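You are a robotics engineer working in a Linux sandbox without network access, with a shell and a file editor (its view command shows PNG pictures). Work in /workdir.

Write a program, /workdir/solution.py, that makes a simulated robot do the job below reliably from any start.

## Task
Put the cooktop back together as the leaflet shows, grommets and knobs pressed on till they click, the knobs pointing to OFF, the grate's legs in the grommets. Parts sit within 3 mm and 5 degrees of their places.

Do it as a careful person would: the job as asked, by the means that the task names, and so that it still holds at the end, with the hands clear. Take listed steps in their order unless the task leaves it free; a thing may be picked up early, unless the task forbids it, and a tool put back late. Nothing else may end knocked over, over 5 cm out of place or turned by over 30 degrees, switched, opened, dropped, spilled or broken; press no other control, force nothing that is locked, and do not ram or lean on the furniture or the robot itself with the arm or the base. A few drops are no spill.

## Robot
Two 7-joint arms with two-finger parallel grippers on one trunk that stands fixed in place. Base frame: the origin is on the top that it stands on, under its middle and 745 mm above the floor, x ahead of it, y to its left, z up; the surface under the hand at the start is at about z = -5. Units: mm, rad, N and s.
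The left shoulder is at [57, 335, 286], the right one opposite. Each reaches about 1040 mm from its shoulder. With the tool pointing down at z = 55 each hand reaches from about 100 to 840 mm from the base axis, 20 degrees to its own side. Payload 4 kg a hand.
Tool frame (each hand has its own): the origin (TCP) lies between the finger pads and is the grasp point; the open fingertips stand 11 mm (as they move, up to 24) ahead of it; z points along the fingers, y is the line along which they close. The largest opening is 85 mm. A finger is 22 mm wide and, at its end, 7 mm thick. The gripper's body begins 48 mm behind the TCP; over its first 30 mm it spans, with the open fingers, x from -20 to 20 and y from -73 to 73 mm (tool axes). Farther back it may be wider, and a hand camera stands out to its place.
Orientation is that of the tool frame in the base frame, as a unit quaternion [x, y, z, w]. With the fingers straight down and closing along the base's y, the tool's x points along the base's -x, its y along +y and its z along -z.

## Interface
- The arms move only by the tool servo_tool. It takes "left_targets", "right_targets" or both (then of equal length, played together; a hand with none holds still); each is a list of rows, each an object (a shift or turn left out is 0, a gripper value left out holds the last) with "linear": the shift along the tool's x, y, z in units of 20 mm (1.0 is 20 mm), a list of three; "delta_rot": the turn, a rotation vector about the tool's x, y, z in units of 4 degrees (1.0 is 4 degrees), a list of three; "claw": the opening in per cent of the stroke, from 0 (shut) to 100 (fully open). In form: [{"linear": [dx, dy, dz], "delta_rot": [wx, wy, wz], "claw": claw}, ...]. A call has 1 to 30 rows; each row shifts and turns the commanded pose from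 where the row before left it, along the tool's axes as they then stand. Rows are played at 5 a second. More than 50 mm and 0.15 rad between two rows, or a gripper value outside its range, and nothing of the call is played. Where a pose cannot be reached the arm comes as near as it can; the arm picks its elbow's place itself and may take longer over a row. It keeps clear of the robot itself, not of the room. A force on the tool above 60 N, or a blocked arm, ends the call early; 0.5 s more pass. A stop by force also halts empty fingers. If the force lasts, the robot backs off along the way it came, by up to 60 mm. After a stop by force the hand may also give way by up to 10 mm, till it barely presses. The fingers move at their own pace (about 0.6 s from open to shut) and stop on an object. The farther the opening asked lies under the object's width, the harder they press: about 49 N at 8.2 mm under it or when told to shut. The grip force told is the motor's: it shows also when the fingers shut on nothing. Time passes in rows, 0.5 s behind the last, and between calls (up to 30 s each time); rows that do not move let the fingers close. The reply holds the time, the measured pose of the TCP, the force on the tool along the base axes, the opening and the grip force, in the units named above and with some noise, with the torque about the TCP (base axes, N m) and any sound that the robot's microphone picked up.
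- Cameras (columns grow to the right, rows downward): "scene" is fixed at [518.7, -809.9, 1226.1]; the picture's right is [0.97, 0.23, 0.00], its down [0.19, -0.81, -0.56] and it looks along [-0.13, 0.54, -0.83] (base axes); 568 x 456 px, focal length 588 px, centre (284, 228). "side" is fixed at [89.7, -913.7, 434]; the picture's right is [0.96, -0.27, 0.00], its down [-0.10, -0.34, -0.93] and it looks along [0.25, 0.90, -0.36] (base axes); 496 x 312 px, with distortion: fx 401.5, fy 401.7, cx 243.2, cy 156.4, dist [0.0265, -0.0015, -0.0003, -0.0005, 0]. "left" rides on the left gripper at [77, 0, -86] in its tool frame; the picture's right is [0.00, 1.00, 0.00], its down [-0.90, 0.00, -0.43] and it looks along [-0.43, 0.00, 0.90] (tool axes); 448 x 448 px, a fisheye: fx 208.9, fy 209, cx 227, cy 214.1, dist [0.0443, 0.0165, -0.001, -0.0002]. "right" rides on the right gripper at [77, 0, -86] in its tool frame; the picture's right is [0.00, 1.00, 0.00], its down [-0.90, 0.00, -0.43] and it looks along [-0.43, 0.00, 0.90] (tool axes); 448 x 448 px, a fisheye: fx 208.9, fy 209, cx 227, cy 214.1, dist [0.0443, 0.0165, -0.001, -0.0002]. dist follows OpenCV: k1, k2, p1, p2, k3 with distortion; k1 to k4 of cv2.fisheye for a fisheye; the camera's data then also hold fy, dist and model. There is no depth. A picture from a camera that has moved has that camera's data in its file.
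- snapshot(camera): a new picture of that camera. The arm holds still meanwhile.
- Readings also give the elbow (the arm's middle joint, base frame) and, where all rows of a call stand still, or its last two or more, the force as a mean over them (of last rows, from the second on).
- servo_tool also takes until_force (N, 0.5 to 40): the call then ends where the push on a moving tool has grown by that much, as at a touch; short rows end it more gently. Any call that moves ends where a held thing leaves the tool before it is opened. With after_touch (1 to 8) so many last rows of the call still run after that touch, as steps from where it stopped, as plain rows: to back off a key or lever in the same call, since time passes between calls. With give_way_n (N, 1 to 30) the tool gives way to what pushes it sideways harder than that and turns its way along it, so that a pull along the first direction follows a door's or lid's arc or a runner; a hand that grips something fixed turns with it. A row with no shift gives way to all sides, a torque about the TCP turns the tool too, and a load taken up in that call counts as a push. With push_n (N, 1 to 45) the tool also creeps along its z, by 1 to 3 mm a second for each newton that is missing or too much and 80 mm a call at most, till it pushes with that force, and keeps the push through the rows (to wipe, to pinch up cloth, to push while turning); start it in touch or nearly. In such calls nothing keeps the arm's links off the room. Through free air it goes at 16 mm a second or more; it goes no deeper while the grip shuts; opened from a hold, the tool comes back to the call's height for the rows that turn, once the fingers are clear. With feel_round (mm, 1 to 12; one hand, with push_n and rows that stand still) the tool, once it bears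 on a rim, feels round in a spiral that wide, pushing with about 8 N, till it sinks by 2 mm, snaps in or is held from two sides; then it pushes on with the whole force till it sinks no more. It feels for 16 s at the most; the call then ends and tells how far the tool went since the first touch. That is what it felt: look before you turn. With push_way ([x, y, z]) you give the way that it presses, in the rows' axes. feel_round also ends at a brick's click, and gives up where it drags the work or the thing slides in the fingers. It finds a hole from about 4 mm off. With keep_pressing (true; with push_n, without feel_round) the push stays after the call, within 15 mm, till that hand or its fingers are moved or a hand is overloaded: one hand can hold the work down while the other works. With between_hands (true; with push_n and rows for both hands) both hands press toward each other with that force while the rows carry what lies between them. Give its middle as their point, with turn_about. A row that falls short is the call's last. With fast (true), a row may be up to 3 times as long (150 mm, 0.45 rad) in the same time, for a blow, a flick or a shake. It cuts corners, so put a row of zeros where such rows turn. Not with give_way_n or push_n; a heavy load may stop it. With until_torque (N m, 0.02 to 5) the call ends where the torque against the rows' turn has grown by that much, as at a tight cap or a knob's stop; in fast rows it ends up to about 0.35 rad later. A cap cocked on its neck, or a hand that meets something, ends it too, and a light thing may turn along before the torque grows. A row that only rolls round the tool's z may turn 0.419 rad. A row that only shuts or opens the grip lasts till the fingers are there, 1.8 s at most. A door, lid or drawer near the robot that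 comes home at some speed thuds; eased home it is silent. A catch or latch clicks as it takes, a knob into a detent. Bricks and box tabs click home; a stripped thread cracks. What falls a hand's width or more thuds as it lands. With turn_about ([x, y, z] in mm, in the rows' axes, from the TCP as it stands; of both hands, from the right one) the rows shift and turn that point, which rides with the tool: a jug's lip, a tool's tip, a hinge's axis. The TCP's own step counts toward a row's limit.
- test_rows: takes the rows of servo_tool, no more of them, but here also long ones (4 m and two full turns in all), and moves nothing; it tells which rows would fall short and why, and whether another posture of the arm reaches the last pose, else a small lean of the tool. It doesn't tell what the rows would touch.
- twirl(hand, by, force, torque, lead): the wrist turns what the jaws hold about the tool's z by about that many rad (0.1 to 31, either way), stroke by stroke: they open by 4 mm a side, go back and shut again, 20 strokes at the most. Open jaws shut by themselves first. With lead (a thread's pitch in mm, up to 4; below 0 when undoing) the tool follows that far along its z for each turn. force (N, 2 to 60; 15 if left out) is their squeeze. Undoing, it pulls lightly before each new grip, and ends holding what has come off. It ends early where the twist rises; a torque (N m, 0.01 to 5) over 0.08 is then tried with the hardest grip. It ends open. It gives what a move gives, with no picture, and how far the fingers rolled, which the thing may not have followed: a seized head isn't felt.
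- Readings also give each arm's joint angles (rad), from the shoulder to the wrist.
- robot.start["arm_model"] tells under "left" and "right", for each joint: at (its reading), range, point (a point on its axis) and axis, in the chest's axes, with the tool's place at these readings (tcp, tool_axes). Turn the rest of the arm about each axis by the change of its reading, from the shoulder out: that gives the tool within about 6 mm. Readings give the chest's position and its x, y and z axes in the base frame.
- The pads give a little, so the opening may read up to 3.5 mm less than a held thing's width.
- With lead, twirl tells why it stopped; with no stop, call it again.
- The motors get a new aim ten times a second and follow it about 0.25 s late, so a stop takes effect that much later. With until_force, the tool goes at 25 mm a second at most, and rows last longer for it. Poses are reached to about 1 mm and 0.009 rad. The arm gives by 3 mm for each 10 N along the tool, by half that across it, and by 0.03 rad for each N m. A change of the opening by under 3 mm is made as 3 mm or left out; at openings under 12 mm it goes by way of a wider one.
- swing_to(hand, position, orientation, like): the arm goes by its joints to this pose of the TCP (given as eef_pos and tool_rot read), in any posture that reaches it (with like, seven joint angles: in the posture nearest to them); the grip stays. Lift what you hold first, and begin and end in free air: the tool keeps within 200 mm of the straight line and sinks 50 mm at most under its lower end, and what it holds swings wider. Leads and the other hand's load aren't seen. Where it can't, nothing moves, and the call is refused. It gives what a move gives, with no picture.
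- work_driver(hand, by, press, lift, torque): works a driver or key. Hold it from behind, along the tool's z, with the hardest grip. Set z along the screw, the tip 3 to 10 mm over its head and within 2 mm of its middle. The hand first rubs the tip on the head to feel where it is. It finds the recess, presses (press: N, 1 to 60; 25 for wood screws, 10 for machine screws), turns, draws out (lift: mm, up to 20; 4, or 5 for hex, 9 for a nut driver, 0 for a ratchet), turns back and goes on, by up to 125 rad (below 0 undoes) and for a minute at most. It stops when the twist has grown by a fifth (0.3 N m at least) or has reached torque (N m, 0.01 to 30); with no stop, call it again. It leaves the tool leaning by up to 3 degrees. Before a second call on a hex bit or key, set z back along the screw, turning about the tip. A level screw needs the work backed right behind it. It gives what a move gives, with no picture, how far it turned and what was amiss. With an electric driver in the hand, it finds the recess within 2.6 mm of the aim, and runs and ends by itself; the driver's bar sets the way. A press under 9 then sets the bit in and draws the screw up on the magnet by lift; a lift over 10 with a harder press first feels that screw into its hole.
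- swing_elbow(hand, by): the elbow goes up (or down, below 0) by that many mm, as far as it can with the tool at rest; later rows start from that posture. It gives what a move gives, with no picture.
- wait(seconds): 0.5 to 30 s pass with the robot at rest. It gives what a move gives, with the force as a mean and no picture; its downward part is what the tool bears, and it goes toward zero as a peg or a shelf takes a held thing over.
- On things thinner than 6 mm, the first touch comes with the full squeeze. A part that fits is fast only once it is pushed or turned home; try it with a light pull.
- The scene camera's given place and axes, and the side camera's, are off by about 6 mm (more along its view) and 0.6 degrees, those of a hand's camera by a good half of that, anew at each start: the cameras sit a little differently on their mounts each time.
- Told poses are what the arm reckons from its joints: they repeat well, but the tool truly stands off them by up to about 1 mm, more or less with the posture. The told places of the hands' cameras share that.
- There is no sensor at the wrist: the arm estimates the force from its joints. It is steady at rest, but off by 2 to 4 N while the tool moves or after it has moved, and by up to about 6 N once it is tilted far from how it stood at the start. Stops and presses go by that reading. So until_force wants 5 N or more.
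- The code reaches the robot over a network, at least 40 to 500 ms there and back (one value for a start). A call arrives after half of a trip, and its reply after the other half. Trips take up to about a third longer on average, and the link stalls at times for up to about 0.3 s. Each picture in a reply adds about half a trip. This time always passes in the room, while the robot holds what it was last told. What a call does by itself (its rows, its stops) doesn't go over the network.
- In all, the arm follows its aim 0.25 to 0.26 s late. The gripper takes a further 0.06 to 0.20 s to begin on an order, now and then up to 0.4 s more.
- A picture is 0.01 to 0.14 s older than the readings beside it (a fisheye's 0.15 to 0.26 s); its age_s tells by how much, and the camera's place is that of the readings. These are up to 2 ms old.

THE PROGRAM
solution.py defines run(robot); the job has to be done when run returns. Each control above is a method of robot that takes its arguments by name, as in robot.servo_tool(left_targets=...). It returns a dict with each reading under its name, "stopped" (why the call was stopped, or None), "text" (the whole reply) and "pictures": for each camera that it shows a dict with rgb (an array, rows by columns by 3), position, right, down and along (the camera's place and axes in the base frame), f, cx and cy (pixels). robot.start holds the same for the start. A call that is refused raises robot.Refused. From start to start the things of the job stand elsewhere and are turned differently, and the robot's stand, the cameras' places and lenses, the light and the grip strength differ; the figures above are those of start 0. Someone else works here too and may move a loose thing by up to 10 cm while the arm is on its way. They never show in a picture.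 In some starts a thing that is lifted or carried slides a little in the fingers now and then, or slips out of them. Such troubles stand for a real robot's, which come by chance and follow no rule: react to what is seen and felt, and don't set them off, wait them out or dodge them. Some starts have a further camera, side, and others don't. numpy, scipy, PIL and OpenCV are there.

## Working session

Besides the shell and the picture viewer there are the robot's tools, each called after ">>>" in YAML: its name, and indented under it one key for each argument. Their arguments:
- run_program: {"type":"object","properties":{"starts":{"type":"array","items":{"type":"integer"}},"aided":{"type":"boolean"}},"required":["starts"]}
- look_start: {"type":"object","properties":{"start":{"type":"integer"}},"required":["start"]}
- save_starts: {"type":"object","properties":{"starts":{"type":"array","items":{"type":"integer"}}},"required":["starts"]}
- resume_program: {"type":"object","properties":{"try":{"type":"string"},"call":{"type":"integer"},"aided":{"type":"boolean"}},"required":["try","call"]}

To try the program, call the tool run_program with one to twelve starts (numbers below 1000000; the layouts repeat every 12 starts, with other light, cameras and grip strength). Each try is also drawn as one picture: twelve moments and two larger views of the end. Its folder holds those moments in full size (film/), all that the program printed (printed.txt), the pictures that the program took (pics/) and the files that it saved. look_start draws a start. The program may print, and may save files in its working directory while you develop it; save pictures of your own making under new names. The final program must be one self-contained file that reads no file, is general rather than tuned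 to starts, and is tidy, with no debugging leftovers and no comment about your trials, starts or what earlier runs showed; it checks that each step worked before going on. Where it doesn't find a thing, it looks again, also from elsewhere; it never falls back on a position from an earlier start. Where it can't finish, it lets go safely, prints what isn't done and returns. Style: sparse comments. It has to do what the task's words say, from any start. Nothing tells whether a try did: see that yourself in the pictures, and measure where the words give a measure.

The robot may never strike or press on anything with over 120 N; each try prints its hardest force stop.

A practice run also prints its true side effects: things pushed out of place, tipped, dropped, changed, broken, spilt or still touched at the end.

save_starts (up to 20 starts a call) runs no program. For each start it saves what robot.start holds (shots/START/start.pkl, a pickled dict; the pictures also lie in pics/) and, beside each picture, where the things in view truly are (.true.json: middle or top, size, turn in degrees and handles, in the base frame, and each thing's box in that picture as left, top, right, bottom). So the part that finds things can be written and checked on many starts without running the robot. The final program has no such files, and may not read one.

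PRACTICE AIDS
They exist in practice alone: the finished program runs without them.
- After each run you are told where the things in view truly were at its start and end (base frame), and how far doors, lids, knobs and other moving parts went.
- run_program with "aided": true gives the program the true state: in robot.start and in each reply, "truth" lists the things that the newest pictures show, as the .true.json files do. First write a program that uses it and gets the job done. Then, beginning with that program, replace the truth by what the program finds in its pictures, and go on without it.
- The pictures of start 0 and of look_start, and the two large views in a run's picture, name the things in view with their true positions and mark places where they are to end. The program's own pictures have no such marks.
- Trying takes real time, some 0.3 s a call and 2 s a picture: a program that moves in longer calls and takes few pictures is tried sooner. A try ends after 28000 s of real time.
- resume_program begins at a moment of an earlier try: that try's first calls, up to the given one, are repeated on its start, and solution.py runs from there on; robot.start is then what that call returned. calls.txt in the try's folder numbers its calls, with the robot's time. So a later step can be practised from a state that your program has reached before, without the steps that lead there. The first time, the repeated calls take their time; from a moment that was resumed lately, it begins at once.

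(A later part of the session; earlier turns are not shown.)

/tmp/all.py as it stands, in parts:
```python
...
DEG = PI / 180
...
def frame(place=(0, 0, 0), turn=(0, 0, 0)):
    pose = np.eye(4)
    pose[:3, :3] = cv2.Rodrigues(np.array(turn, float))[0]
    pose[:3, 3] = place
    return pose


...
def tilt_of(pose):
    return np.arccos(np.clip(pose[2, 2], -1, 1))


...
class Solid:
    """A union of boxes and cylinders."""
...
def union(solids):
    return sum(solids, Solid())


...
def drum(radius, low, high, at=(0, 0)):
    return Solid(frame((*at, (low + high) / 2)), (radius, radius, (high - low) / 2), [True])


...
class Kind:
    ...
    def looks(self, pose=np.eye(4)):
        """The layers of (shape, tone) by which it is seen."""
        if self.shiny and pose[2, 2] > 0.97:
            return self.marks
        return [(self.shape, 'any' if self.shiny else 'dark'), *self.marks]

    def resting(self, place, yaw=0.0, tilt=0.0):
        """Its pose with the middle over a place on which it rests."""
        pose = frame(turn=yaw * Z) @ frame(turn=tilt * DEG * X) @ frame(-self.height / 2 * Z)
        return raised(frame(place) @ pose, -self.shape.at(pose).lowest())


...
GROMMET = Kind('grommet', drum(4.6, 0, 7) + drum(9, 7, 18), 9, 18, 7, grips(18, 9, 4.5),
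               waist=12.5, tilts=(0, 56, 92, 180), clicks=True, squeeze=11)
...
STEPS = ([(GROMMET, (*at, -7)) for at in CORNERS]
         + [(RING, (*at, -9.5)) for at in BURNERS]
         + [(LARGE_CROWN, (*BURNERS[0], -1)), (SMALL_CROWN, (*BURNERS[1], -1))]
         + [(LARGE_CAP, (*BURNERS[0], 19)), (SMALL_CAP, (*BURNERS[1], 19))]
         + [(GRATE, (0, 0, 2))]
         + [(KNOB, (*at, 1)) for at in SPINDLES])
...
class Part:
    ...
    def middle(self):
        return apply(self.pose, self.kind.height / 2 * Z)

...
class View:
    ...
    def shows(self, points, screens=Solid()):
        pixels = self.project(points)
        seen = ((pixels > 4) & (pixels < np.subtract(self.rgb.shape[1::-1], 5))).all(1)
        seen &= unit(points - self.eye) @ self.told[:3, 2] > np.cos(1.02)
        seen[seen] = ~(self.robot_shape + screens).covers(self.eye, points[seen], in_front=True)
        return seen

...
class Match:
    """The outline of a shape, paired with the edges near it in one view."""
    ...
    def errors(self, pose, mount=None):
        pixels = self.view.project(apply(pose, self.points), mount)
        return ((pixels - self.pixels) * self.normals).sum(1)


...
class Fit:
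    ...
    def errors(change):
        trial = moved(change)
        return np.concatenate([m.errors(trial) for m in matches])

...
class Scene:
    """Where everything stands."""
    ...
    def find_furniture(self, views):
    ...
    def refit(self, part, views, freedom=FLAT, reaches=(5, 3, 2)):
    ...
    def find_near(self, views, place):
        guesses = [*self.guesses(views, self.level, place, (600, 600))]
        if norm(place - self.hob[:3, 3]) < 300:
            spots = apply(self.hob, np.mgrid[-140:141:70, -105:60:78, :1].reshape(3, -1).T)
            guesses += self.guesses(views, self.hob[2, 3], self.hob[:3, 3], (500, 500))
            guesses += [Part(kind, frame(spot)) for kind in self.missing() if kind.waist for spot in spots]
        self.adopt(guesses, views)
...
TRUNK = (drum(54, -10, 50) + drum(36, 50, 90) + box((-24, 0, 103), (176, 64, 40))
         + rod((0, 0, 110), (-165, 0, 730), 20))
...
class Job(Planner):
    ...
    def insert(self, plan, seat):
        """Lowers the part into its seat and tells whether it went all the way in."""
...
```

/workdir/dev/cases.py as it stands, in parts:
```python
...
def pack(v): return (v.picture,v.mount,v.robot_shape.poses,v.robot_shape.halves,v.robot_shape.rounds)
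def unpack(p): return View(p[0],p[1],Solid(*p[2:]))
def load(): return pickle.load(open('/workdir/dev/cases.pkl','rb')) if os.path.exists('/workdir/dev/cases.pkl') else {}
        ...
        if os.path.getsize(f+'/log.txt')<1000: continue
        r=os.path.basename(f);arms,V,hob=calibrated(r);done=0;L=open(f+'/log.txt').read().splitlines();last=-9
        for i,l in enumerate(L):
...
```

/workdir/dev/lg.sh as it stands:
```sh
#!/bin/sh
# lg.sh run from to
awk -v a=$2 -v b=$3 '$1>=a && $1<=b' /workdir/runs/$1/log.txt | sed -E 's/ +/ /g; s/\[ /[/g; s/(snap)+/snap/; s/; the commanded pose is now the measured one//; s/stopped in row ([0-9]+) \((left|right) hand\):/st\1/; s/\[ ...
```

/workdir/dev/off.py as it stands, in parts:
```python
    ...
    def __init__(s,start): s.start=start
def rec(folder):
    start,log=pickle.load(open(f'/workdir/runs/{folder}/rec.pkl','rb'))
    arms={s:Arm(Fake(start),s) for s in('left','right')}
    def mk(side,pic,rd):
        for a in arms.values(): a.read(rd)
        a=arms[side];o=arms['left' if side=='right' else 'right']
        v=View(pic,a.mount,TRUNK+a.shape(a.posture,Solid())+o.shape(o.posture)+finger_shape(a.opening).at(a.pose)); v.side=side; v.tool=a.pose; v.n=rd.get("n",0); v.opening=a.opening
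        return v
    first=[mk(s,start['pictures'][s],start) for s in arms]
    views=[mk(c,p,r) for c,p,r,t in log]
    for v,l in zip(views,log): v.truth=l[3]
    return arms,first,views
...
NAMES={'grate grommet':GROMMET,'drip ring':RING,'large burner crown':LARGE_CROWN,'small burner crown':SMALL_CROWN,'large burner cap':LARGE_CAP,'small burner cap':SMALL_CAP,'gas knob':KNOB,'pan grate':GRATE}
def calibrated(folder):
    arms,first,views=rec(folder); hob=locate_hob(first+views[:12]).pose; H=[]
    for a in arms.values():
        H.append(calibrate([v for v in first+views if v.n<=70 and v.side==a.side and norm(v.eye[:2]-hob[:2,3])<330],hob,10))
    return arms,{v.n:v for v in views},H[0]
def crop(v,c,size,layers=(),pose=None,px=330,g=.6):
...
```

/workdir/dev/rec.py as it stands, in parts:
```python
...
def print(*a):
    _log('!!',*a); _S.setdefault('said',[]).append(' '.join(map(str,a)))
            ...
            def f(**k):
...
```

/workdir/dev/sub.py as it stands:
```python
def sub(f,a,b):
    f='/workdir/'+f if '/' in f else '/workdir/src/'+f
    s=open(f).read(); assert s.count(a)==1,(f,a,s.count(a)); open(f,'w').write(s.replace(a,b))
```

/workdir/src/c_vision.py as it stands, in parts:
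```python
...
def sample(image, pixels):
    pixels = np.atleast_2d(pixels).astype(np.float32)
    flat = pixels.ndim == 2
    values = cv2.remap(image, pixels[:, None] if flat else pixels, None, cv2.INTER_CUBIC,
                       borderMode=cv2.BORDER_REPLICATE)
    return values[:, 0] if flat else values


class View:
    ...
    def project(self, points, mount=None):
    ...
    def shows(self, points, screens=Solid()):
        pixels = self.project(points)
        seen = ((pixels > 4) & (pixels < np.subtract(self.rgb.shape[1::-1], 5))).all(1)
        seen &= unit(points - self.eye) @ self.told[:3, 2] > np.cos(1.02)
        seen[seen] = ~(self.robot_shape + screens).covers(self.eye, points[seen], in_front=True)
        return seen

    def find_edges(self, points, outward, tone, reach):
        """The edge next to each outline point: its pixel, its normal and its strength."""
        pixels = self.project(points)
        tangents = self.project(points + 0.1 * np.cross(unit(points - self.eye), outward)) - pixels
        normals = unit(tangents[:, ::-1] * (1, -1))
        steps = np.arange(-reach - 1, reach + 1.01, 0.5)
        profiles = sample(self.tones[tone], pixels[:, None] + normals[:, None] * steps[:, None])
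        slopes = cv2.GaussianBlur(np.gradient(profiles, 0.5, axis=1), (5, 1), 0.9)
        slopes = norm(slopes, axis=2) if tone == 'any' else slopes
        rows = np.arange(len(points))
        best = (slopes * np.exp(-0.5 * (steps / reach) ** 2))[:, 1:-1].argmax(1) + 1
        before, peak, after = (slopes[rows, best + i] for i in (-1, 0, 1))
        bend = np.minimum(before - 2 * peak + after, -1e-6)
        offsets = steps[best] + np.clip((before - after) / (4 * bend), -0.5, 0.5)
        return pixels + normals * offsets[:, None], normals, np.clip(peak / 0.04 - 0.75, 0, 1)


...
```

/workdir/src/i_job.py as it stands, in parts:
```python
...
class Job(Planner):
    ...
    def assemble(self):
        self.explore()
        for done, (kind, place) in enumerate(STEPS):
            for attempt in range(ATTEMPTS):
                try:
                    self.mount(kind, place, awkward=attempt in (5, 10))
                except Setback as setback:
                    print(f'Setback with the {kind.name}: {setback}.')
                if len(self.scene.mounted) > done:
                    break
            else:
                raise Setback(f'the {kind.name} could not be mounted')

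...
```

```bash
cd /workdir; for s in 56 66 67 68 69 70 71 72; do echo "# $s"; dev/lg.sh 024_start$s 78 1000 140 | grep -E 'RIM|SLANT|!!|passed' | grep -vE "INJECTED|assembled" | sed 's/Setback with the //'; done; dev/lg.sh 024_start66 100 620 140 | grep -E 'TAKEN|====|>>|down'
```

```text
# 56
 99 237 RIM [179.6 -126.3 -45. ] [272.4 -233.6 3.7] true[-0.4 -1.4 0.3] tilt 0/0
 344 737 ===== grommet [271.9 -234.9 3.7] right yaw 105 lean -30 -> yaw -79 lean -30 open 34 cost 7.3 SLANT
 367 784 >> servo_tool None st6 the force on the tool passed its limit at 60 N (the readings are from after the stop)
 447 920 !! drip ring: it slipped out of the fingers.
 622 1208 !! small cap: it slipped out of the fingers.
# 66
 97 219 RIM [179.9 -130.7 -45. ] [424.7 -97. 0.4] true[0.3 0. -0.4] tilt 0/0
 240 512 ===== grommet [425.4 -97. 0.4] right yaw -30 lean 30 -> yaw -63 lean 30 open 34 cost 5.1 SLANT
 289 607 !! grommet: it did not lie as expected.
 333 697 !! grommet: it did not lie as expected.
 387 842 !! grommet: it did not lie as expected.
 524 1214 !! grommet: it did not lie as expected.
 627 1499 !! grommet: a grommet was no longer in its place.
 652 1555 !! grommet: the hands cannot get at it.
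 789 1884 !! grommet: it did not lie as expected.
# 67
 93 200 RIM [180.4 -83.1 -45. ] [265.5 -4.4 1.6] true[-0.5 -0.6 -0.6] tilt 0/0
 205 426 !! grommet: the left arm stopped on its way: stopped (left hand): the held thing left the tool.
 304 571 ===== grommet [265.3 -6. 1.6] left yaw 90 lean -30 -> yaw 174 lean -30 open 34 cost 7.2 SLANT
# 68
 96 194 RIM [-180.9 37.3 -45. ] [362.8 151.5 1.6] true[0.2 0.5 0.4] tilt 0/0
 222 393 ===== grommet [362.6 152.4 1.6] left yaw 90 lean 45 -> yaw -109 lean 45 open 34 cost 8.8 SLANT
# 69
 91 207 RIM failed the left arm refused a swing: it found no way there; nothing moved
 120 249 RIM [-180.3 -107.2 -45. ] [433.8 209. 1.7] true[37.2 1. 0.3] tilt 0/0
# 70
 94 211 RIM [79.2 -142.2 -45. ] [216.1 -66.2 8.1] true[-2.1 -0.8 -0.1] tilt 0/0
 198 449 !! grommet: a grommet was no longer in its place.
 257 550 ===== grommet [214.4 -66.7 8.1] right yaw 180 lean 30 -> yaw -28 lean 30 open 34 cost 7.1 SLANT
 527 1054 ===== large cap [412.4 -185.9 5.7] right yaw 105 lean -45 -> yaw 119 lean 65 open 74 cost 6.4 SLANT
# 71
 95 226 RIM [182.9 62.6 -45. ] [449.7 -104. 5.4] true[-4.7 -0. -1.4] tilt 56/56
 259 564 ===== grommet [445. -104.4 4.9] right yaw -87 lean 44 -> yaw -42 lean -15 open 34 cost 5.5 SLANT
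 297 637 ===== grommet [226.4 170.2 5.1] right yaw 179 lean 56 -> yaw -42 lean -30 open 34 cost 6.1 SLANT
 302 652 !! grommet: the right arm refused a swing: it found no way there; nothing moved.
 302 652 ===== grommet [226.4 170.2 5.1] right yaw 179 lean 56 -> yaw 123 lean -30 open 34 cost 6.8 SLANT
 305 655 !! grommet: the right arm refused a swing: it found no way there; nothing moved.
 305 655 ===== grommet [226.4 170.2 5.1] right yaw -1 lean -41 -> yaw 138 lean 45 open 34 cost 7.5 SLANT
 307 659 !! grommet: the right arm found no free way.
 307 659 ===== grommet [226.4 170.2 5.1] right yaw 179 lean 26 -> yaw 138 lean -60 open 34 cost 8.2 SLANT
# 72
 88 181 RIM failed the left arm refused a swing: it found no way there; nothing moved
 119 225 RIM [-101.9 93.9 -45. ] [419.8 136.7 4.1] true[23.2 95.3 -0.1] tilt 0/0
 227 401 !! grommet: the right arm refused a swing: it found no way there; nothing moved.
 230 404 !! grommet: the right arm refused a swing: it found no way there; nothing moved.
 405 672 ===== large crown [181.5 13.1 19.6] left yaw -173 lean 23 -> yaw 64 lean -45 open 70 cost 8.2 SLANT
 128 287 ===== grommet [376.2 249.8 0.4] right yaw 0 lean -0 -> yaw -3 lean 0 open 34 cost 0.7 
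 160 348 ===== grommet [634.9 369.2 0.4] left yaw -75 lean -15 -> yaw 177 lean -15 open 34 cost 2.1 
 240 512 candidate grommet [425.4 -97. 0.4] tilt 0 0.88 TAKEN
 240 512 ===== grommet [425.4 -97. 0.4] right yaw -30 lean 30 -> yaw -63 lean 30 open 34 cost 5.1 SLANT
 257 542 >> swing_to None INJECTED
 272 563 candidate grommet [438.8 -65. 0.4] tilt 89 0.59 TAKEN
 272 563 ===== grommet [438.8 -65. 0.4] right yaw 1 lean 29 -> yaw 87 lean -60 open 34 cost 4.9 
 289 607 ===== grommet [438.7 -65.1 0.4] right yaw 1 lean 29 -> yaw 87 lean -60 open 34 cost 5.0 
 333 697 candidate grommet [438.8 -65.2 0.3] tilt 90 0.54 TAKEN
 333 697 ===== grommet [438.8 -65.2 0.3] right yaw 2 lean 30 -> yaw 87 lean -60 open 34 cost 6.1 
 387 842 candidate grommet [161.3 -175.5 17.2] tilt 132 0.52 TAKEN
 387 842 ===== grommet [161.3 -175.5 17.2] left yaw -115 lean -0 -> yaw -119 lean -39 open 34 cost 2.4 
 607 1415 candidate grommet [328.3 23.8 61.3] tilt 141 0.54 TAKEN
 607 1415 ===== grommet [328.3 23.8 61.3] left yaw -80 lean -30 -> yaw 58 lean 55 open 34 cost 2.8 
```

```bash
cd /workdir/dev && cat > t.py <<'EOF'
from off import *
import off
arms,V,hob=calibrated('024_start66')
for n in (272,289,333,387,524,800):
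    v=V[max(k for k in V if k<=n)];print(v.n,[(t['centre'],t['tilt']) for t in v.truth if t['name']=='grate grommet' and t['centre'][2]<20])
def near(c,lo,hi,k):
    c=np.array(c,float);vs=[v for n,v in V.items() if lo<=n<=hi and v.shows(c[None])[0]]
    return sorted(vs,key=lambda v:norm(v.eye-c))[:k]
a=near((387,-123,0),257,272,4);b=near((387,-123,0),400,524,4)
print([v.n for v in a+b])
im=np.vstack([np.hstack([crop(v,(410,-95,0),170,px=300) for v in a]),np.hstack([crop(v,(387,-123,0),90,px=300) for v in b])])
cv2.imwrite('/workdir/view/a.png',im[...,::-1])
EOF
python t.py; cd ..; dev/lg.sh 024_start66 257 1600 100 | grep -E "candidate" | cut -d' ' -f2,6- | tr '\n' ';' | cut -c1-2500
```

```text
272 [([438.0, -65.0, 0.0], 90)]
288 [([438.0, -65.0, 0.0], 90)]
333 [([438.0, -65.0, 0.0], 90)]
387 [([438.0, -65.0, 0.0], 90)]
524 [([438.0, -65.0, 0.0], 90)]
799 [([438.0, -65.0, 0.0], 90)]
[266, 269, 263, 272, 420, 506, 491, 411]
272 [438.8 -65. 0.4] tilt 89 0.59 TAKEN;272 [438.8 -65. 0.4] tilt 89 0.59 ;321 [164.6 -204.2 0.2] tilt 56 0.51 ;321 [164.6 -201.6 0.7] tilt 96 0.50 ;321 [438.7 -65.2 0.3] tilt 91 0.48 ;321 [438.7 -65.2 0.3] tilt 91 0.48 ;333 [438.8 -65.2 0.3] tilt 90 0.54 TAKEN;387 [161.3 -175.5 17.2] tilt 132 0.52 TAKEN;500 [326.3 -187.4 0.5] tilt 92 0.51 ;571 [440.6 -65.9 0.4] tilt 0 0.46 ;595 [526.8 281.1 2.3] tilt 41 0.46 ;607 [328.3 23.8 61.3] tilt 141 0.54 TAKEN;626 [531.2 284.5 0.2] tilt 56 0.53 TAKEN;652 [537.3 285.7 -1.3] tilt 91 0.53 TAKEN;763 [327.1 -187.4 0.5] tilt 92 0.52 ;763 [325.3 -183.8 0.4] tilt 95 0.49 ;802 [159. -183.2 14.7] tilt 149 0.52 ;802 [159. -183.2 14.7] tilt 149 0.52 ;835 [440.6 -65.5 0.4] tilt 0 0.47 ;861 [438.9 -65.1 0. ] tilt 91 0.47 ;886 [157.6 -197.5 -1.9] tilt 85 0.54 TAKEN;886 [153.1 -192. -2. ] tilt 92 0.50 ;886 [154.3 -192.9 -1.8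] tilt 97 0.46 ;917 crown [380.3 219.8 4.4] tilt 0 0.87 TAKEN;2520 32. 61.8] tilt 125 0.64 TAKEN;2734 -65.1 -0. ] tilt 90 0.45 ;2768 24.8 58.8] tilt 66 0.49 ;3007 -64.8 0.8] tilt 79 0.46 ;3059 -65. 0.5] tilt 92 0.47 ;3059 -65. 0.5] tilt 92 0.47 ;3381 284.2 3.6] tilt 124 0.46 ;3492 -64.3 0.3] tilt 42 0.55 TAKEN;3575 -35.8 45.4] tilt 180 0.93 TAKEN;3642 -206.4 -0. ] tilt 93 0.81 TAKEN;3679 -123.1 0.5] tilt 87 0.85 TAKEN;
```

View /workdir/view/a.png

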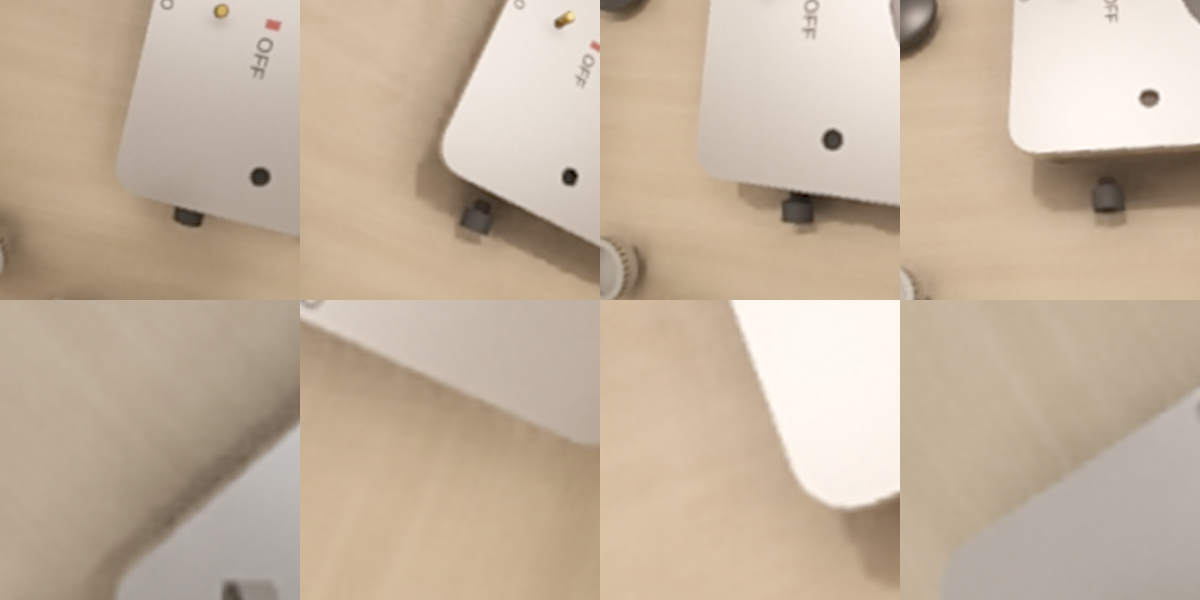

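```bash
cd /workdir/dev && python cases.py 024 && cat > t4.py <<'EOF'
from off import *
import off,os
from cases import pack,unpack
if not os.path.exists('/tmp/c66.pkl'):
    arms,V,hob=calibrated('024_start66');pickle.dump(({n:(pack(v),v.truth) for n,v in V.items() if n<900},hob),open('/tmp/c66.pkl','wb'))
P,hob=pickle.load(open('/tmp/c66.pkl','rb'));V={n:unpack(p[0]) for n,p in P.items()}
sc=Scene(TRUNK+union(drum(56,-10,300,(57,y)) for y in(335,-335)));sc.hob=hob;sc.untouched=False;sc.find_furniture([v for n,v in V.items() if n<75])
sc.mounted=[Part(k,hob@frame(p)) for k,p in STEPS[:3]]
T={(t['name'],round(t['centre'][1]/20)):t for n,p in P.items() if n<40 for t in p[1] if t['name'] in NAMES and 'grommet' not in t['name']}
for u in T.values(): k=NAMES[u['name']];sc.loose.append(Part(k,k.resting((*u['centre'][:2],sc.level),u['yaw']*DEG)))
base=list(sc.loose)
def one(n):
    vs=[V[k] for k in sorted(V) if k<=n][-4:];sc.loose=list(base);c=[]
    off.note=lambda w,**k: c.append((round(float(k['score']),2),k['part'].middle.round().tolist(),round(tilt_of(k['part'].pose)/DEG)))
    sc.find_near(vs,np.r_[np.mean([v.eye for v in vs],0)[:2],sc.level])
    if n==272: print([(k,round(f.score,2),round(f.seen,2)) for k in sorted(V) if 272<k<340 for f in [sc.refit(sc.loose[-1],[V[k]])] if f.seen>.2])
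    return n,c[:3]
from multiprocessing import Pool
for x in Pool(2).map(one,(272,321,333,387,500,607,626,652,802,886),1): print(x)
EOF
python t4.py | sed 's/np.float64//g'; python - <<'EOF'
import sys; sys.path.insert(0,'/workdir/dev')
from sub import sub
sub('c_vision.py','''        pixels = self.project(points)
        tangents =''','''        def slopes_of(image):
            profiles = sample(image, pixels[:, None] + normals[:, None] * steps[:, None])
            return cv2.GaussianBlur(np.gradient(profiles, 0.5, axis=1), (5, 1), 0.9)

        pixels = self.project(points)
        tangents =''')
sub('c_vision.py','''        profiles = sample(self.tones[tone], pixels[:, None] + normals[:, None] * steps[:, None])
        slopes = cv2.GaussianBlur(np.gradient(profiles, 0.5, axis=1), (5, 1), 0.9)
''','''        slopes = slopes_of(self.tones[tone])
''')
sub('c_vision.py','''        return pixels + normals * offsets''','''        if tone == 'dark':
            # In a shadow, a black thing differs from the wood mainly by its colour.
            peak = peak + np.clip(0.35 * slopes_of(self.tones['grey'])[rows, best], 0, np.abs(peak))
        return pixels + normals * offsets''')
EOF
python t4.py | sed 's/np.float64//g'
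```

```text
bash:  8276 Killed                     python cases.py 024
python3.13: can't open file '/workdir/dev/t4.py': [Errno 2] No such file or directory
python3.13: can't open file '/workdir/dev/t4.py': [Errno 2] No such file or directory
```

```bash
cd /workdir/dev && free -m | head -2; sed -i 's/def rec(folder):/def rec(folder,keep=lambda n:n<800):/; s/    arms={s:Arm(Fake(start),s)/    log=[l for l in log if keep(l[2]["n"])]\n    arms={s:Arm(Fake(start),s)/; s/def calibrated(folder):/def calibrated(folder,*a):/; s/=rec(folder); hob/=rec(folder,*a); hob/' off.py; sed -i 's/r=os.path.basename(f);arms/V=vs=None;r=os.path.basename(f);arms/' cases.py; cat > t4.py <<'EOF'
from off import *
import off,os
from cases import pack,unpack
N=(272,321,333,387,500,607,626,652,802,886)
if not os.path.exists('/tmp/c66.pkl'):
    arms,V,hob=calibrated('024_start66',lambda n:n<75 or 272<n<340 or any(0<=k-n<14 for k in N));pickle.dump(({n:(pack(v),v.truth) for n,v in V.items()},hob),open('/tmp/c66.pkl','wb'));V=0
P,hob=pickle.load(open('/tmp/c66.pkl','rb'));V={n:unpack(p[0]) for n,p in P.items()}
sc=Scene(TRUNK+union(drum(56,-10,300,(57,y)) for y in(335,-335)));sc.hob=hob;sc.untouched=False;sc.find_furniture([v for n,v in V.items() if n<75])
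sc.mounted=[Part(k,hob@frame(p)) for k,p in STEPS[:3]]
for u in [t for n,p in P.items() if n<40 for t in p[1] if t['name'] in NAMES and 'grommet' not in t['name']]:
    k=NAMES[u['name']]
    if all(norm(p.middle-u['centre'])>9 for p in sc.loose): sc.loose.append(Part(k,k.resting((*u['centre'][:2],sc.level),u['yaw']*DEG)))
base=list(sc.loose)
def one(n):
    vs=[V[k] for k in sorted(V) if k<=n][-4:];sc.loose=list(base);c=[]
    off.note=lambda w,**k: c.append((round(float(k['score']),2),k['part'].middle.round().tolist(),round(tilt_of(k['part'].pose)/DEG)))
    sc.find_near(vs,np.r_[np.mean([v.eye for v in vs],0)[:2],sc.level])
    if n==272: print([(k,round(f.score,2),round(f.seen,2)) for k in sorted(V) if 272<k<340 for f in [sc.refit(sc.loose[-1],[V[k]])] if f.seen>.2],flush=True)
    return n,c[:3]
from multiprocessing import Pool
for x in Pool(2).map(one,N,1): print(x)
EOF
python t4.py | sed 's/np.float64//g'; sed -i 's/clip(0.35 \* slopes_of/clip(0.00 * slopes_of/' ../src/c_vision.py; python t4.py | sed 's/np.float64//g'; sed -i 's/clip(0.00 \* slopes_of/clip(0.35 * slopes_of/' ../src/c_vision.py
```

```text
               total        used        free      shared  buff/cache   available
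Mem:            3984         261        3814          13          65        3722
[(276, (0.47), (1.0)), (279, (0.97), (0.54)), (282, (0.81), (0.75)), (285, (0.67), (1.0)), (288, (0.69), (1.0)), (293, (0.49), (1.0)), (296, (0.46), (1.0)), (302, (0.58), (1.0)), (305, (0.7), (1.0)), (308, (0.72), (1.0)), (312, (0.85), (0.73)), (315, (0.65), (1.0)), (318, (0.62), (1.0)), (321, (0.74), (0.88)), (324, (0.75), (0.82)), (327, (0.66), (1.0)), (330, (0.73), (1.0)), (333, (0.96), (0.55)), (338, (0.51), (1.0))]
(272, [(0.68, [439.0, -65.0, 0.0], 89), (0.68, [439.0, -65.0, 0.0], 89), (0.22, [327.0, -195.0, 0.0], 92)])
(321, [(0.66, [439.0, -65.0, 0.0], 90), (0.66, [439.0, -65.0, 0.0], 90), (0.53, [164.0, -214.0, -0.0], 89)])
(333, [(0.7, [439.0, -65.0, 0.0], 90), (0.43, [181.0, 34.0, 51.0], 0), (0.32, [195.0, 81.0, 38.0], 87)])
(387, [(0.52, [160.0, -187.0, 8.0], 64), (0.45, [159.0, -190.0, 5.0], 67), (0.2, [298.0, 62.0, 39.0], 111)])
(500, [(0.67, [439.0, -65.0, 1.0], 87), (0.53, [327.0, -188.0, 0.0], 92), (0.29, [327.0, -70.0, 47.0], 161)])
(607, [(0.53, [328.0, 23.0, 62.0], 142), (0.35, [351.0, 52.0, 54.0], 139), (0.3, [124.0, -102.0, 34.0], 84)])
(626, [(0.32, [170.0, 46.0, 52.0], 48), (0.3, [438.0, -65.0, 0.0], 92), (0.26, [171.0, 45.0, 53.0], 121)])
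(652, [(0.58, [538.0, 286.0, -1.0], 88), (0.24, [352.0, -3.0, 36.0], 56), (0.21, [403.0, -40.0, 48.0], 159)])
(802, [(0.6, [159.0, -183.0, 15.0], 149), (0.6, [159.0, -183.0, 15.0], 149), (0.29, [443.0, -67.0, 0.0], 56)])
(886, [(0.51, [154.0, -192.0, -2.0], 96), (0.51, [158.0, -198.0, -1.0], 79), (0.51, [158.0, -198.0, -1.0], 79)])
[(276, (0.43), (1.0)), (279, (0.97), (0.57)), (282, (0.83), (0.73)), (285, (0.55), (1.0)), (288, (0.63), (1.0)), (293, (0.46), (1.0)), (296, (0.41), (1.0)), (302, (0.5), (1.0)), (305, (0.55), (1.0)), (308, (0.66), (1.0)), (312, (0.85), (0.73)), (315, (0.49), (1.0)), (318, (0.53), (1.0)), (321, (0.66), (0.9)), (324, (0.71), (0.8)), (327, (0.54), (1.0)), (330, (0.64), (1.0)), (333, (0.96), (0.53)), (338, (0.45), (1.0))]
(272, [(0.59, [439.0, -65.0, 0.0], 89), (0.59, [439.0, -65.0, 0.0], 89), (0.22, [327.0, -195.0, 0.0], 92)])
(321, [(0.58, [439.0, -65.0, 0.0], 91), (0.58, [439.0, -65.0, 0.0], 90), (0.53, [163.0, -215.0, -1.0], 84)])
(333, [(0.64, [439.0, -65.0, 0.0], 91), (0.43, [181.0, 34.0, 51.0], 0), (0.32, [195.0, 81.0, 38.0], 87)])
(387, [(0.52, [160.0, -187.0, 8.0], 64), (0.45, [159.0, -190.0, 5.0], 67), (0.2, [298.0, 62.0, 39.0], 111)])
(500, [(0.59, [439.0, -65.0, 1.0], 88), (0.53, [327.0, -188.0, 0.0], 92), (0.35, [325.0, -186.0, 2.0], 138)])
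(607, [(0.53, [328.0, 23.0, 62.0], 142), (0.35, [351.0, 52.0, 54.0], 139), (0.29, [130.0, -103.0, 35.0], 97)])
(626, [(0.32, [170.0, 46.0, 52.0], 48), (0.29, [438.0, -65.0, 0.0], 92), (0.26, [171.0, 45.0, 53.0], 121)])
(652, [(0.55, [538.0, 286.0, -2.0], 89), (0.24, [352.0, -3.0, 36.0], 56), (0.22, [258.0, -86.0, 46.0], 27)])
(802, [(0.6, [159.0, -186.0, 9.0], 31), (0.59, [159.0, -187.0, 9.0], 32), (0.29, [443.0, -67.0, 0.0], 56)])
(886, [(0.51, [158.0, -198.0, -1.0], 79), (0.51, [158.0, -198.0, -1.0], 79), (0.51, [158.0, -198.0, -1.0], 79)])
```

```bash
cd /workdir/dev && sed '/^from multiprocessing/,$d' t4.py > t5.py && cat >> t5.py <<'EOF'
import io,contextlib
with contextlib.redirect_stdout(io.StringIO()): one(272)
p=sc.loose[-1]
cv2.imwrite('/workdir/view/a.png',np.hstack([crop(V[k],p.middle,50,GROMMET.looks(),p.pose,px=320) for k in(276,296,302,285)])[...,::-1])
for k in (276,296):
    m=Match(V[k],GROMMET.shape,'dark',sc.refit(p,[V[k]]).pose,2,Solid());print(m.strength[::2].round(1));print(m.errors(sc.refit(p,[V[k]]).pose)[::2].round(1))
    c=V[k].project(p.middle[None])[0].round().astype(int);print(V[k].tones['dark'][c[1],c[0]-18:c[0]+19:2].round(2));print(V[k].rgb[c[1],c[0]-18:c[0]+1:6])
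EOF
python t5.py
```

```text
[1.  1.  1.  1.  1.  0.9 1.  1.  1.  1.  0.2 0.2 0.8 1.  0.7 0.  0.7 0.2 0.9 0.  0.  0.  1.  1.  1.  1.  1.  1.  1.  1.  1.  0.  1.  1.  1.  1.  1.  1. ]
[-3.4 -3.4 -3.4 -3.4 -3.4 -3.4 -3.4 -3.4 -3.4 -3.4 -0.8 -0.7 -0.2 -0.6 -0.6 -1.9  0.2 -0.8 -1.2 -3.4 -1.6 -1.5 -0.2 -0.2 -0.1 -0.1 -0.  -0.  -0.  -0.   0.4 -1.  -0.4
 -0.2 -0.2 -0.   0.   0. ]
[0.41 0.39 0.36 0.34 0.31 0.16 0.18 0.2  0.21 0.21 0.19 0.15 0.13 0.12 0.15 0.16 0.17 0.21 0.24]
[[90. 69. 49.]
 [75. 58. 41.]
 [38. 32. 27.]
 [43. 36. 32.]]
[0.  0.2 0.3 0.4 0.  0.  0.3 0.3 0.1 0.2 0.1 0.  0.4 0.8 0.5 0.  0.  0.4 0.5 0.  0.  1.  1.  1.  1.  1.  1.  1.  1.  1.  0.8 0.  0.6 1.  0.9 1.  1.  1. ]
[-0.2 -0.2 -0.5 -0.6 -0.1  0.2 -0.5 -1.  -0.8 -0.2 -0.9 -0.8 -0.1 -0.8 -0.8 -2.  -0.3 -0.3 -0.9 -1.3 -1.6 -0.1 -0.2 -0.2 -0.1 -0.1 -0.3 -0.3  0.2  0.1 -0.7 -0.9 -1.
 -0.9 -0.1 -0.3 -0.2 -0. ]
[0.33 0.32 0.32 0.24 0.13 0.14 0.15 0.16 0.17 0.16 0.16 0.14 0.11 0.1  0.09 0.09 0.12 0.12 0.13]
[[77. 58. 42.]
 [55. 42. 31.]
 [33. 29. 24.]
 [36. 29. 26.]]
```

View /workdir/view/a.png

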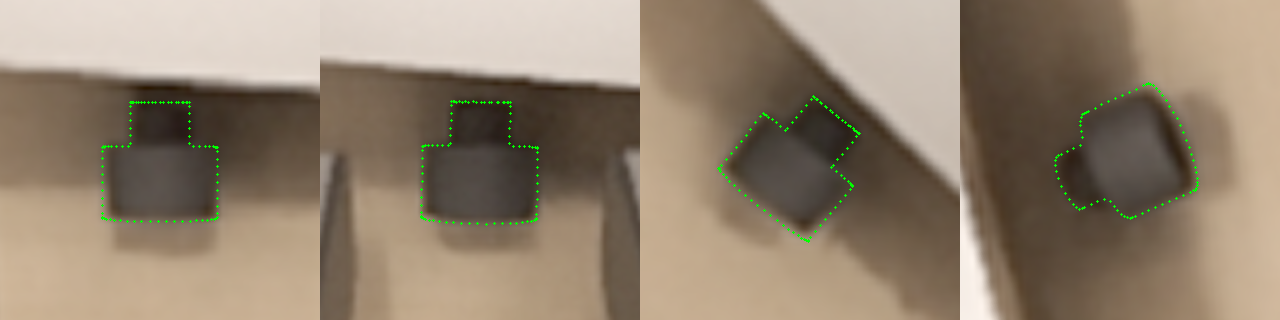

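```bash
cd /workdir; ls; ls src dev; wc -l src/*.py; cat build.sh
```

```text
__pycache__
build.sh
dev
pics
runs
shots
solution.py
src
start0
view
dev:
base0.py
calib_test.py
cam.py
case_test.py
cases.pkl
cases.py
collect.py
ev.sh
exp1.py
faults.py
kin0.py
layouts.py
lg.sh
off.py
plan_test.py
rec.py
rim.py
slides.py
stats.py
sub.py
survey_test.py
t.py
t2.py
t3.py
t4.py
t5.py
truths.txt
x_left.npy
x_right.npy

src:
aa_geometry.py
ab_hand.py
b_parts.py
c_vision.py
d_finding.py
e_arm.py
f_mover.py
g_looking.py
h_planning.py
i_job.py
  185 src/aa_geometry.py
   35 src/ab_hand.py
  180 src/b_parts.py
  168 src/c_vision.py
  352 src/d_finding.py
  145 src/e_arm.py
  165 src/f_mover.py
  117 src/g_looking.py
  130 src/h_planning.py
  210 src/i_job.py
 1687 total
#!/bin/sh
# build.sh [final]
cd /workdir
if [ "$1" = final ]; then cat src/*.py | grep -v '  # dev$' > solution.py; else cat src/*.py $2 dev/rec.py > solution.py; fi
python -m py_compile solution.py && wc -l solution.py
```

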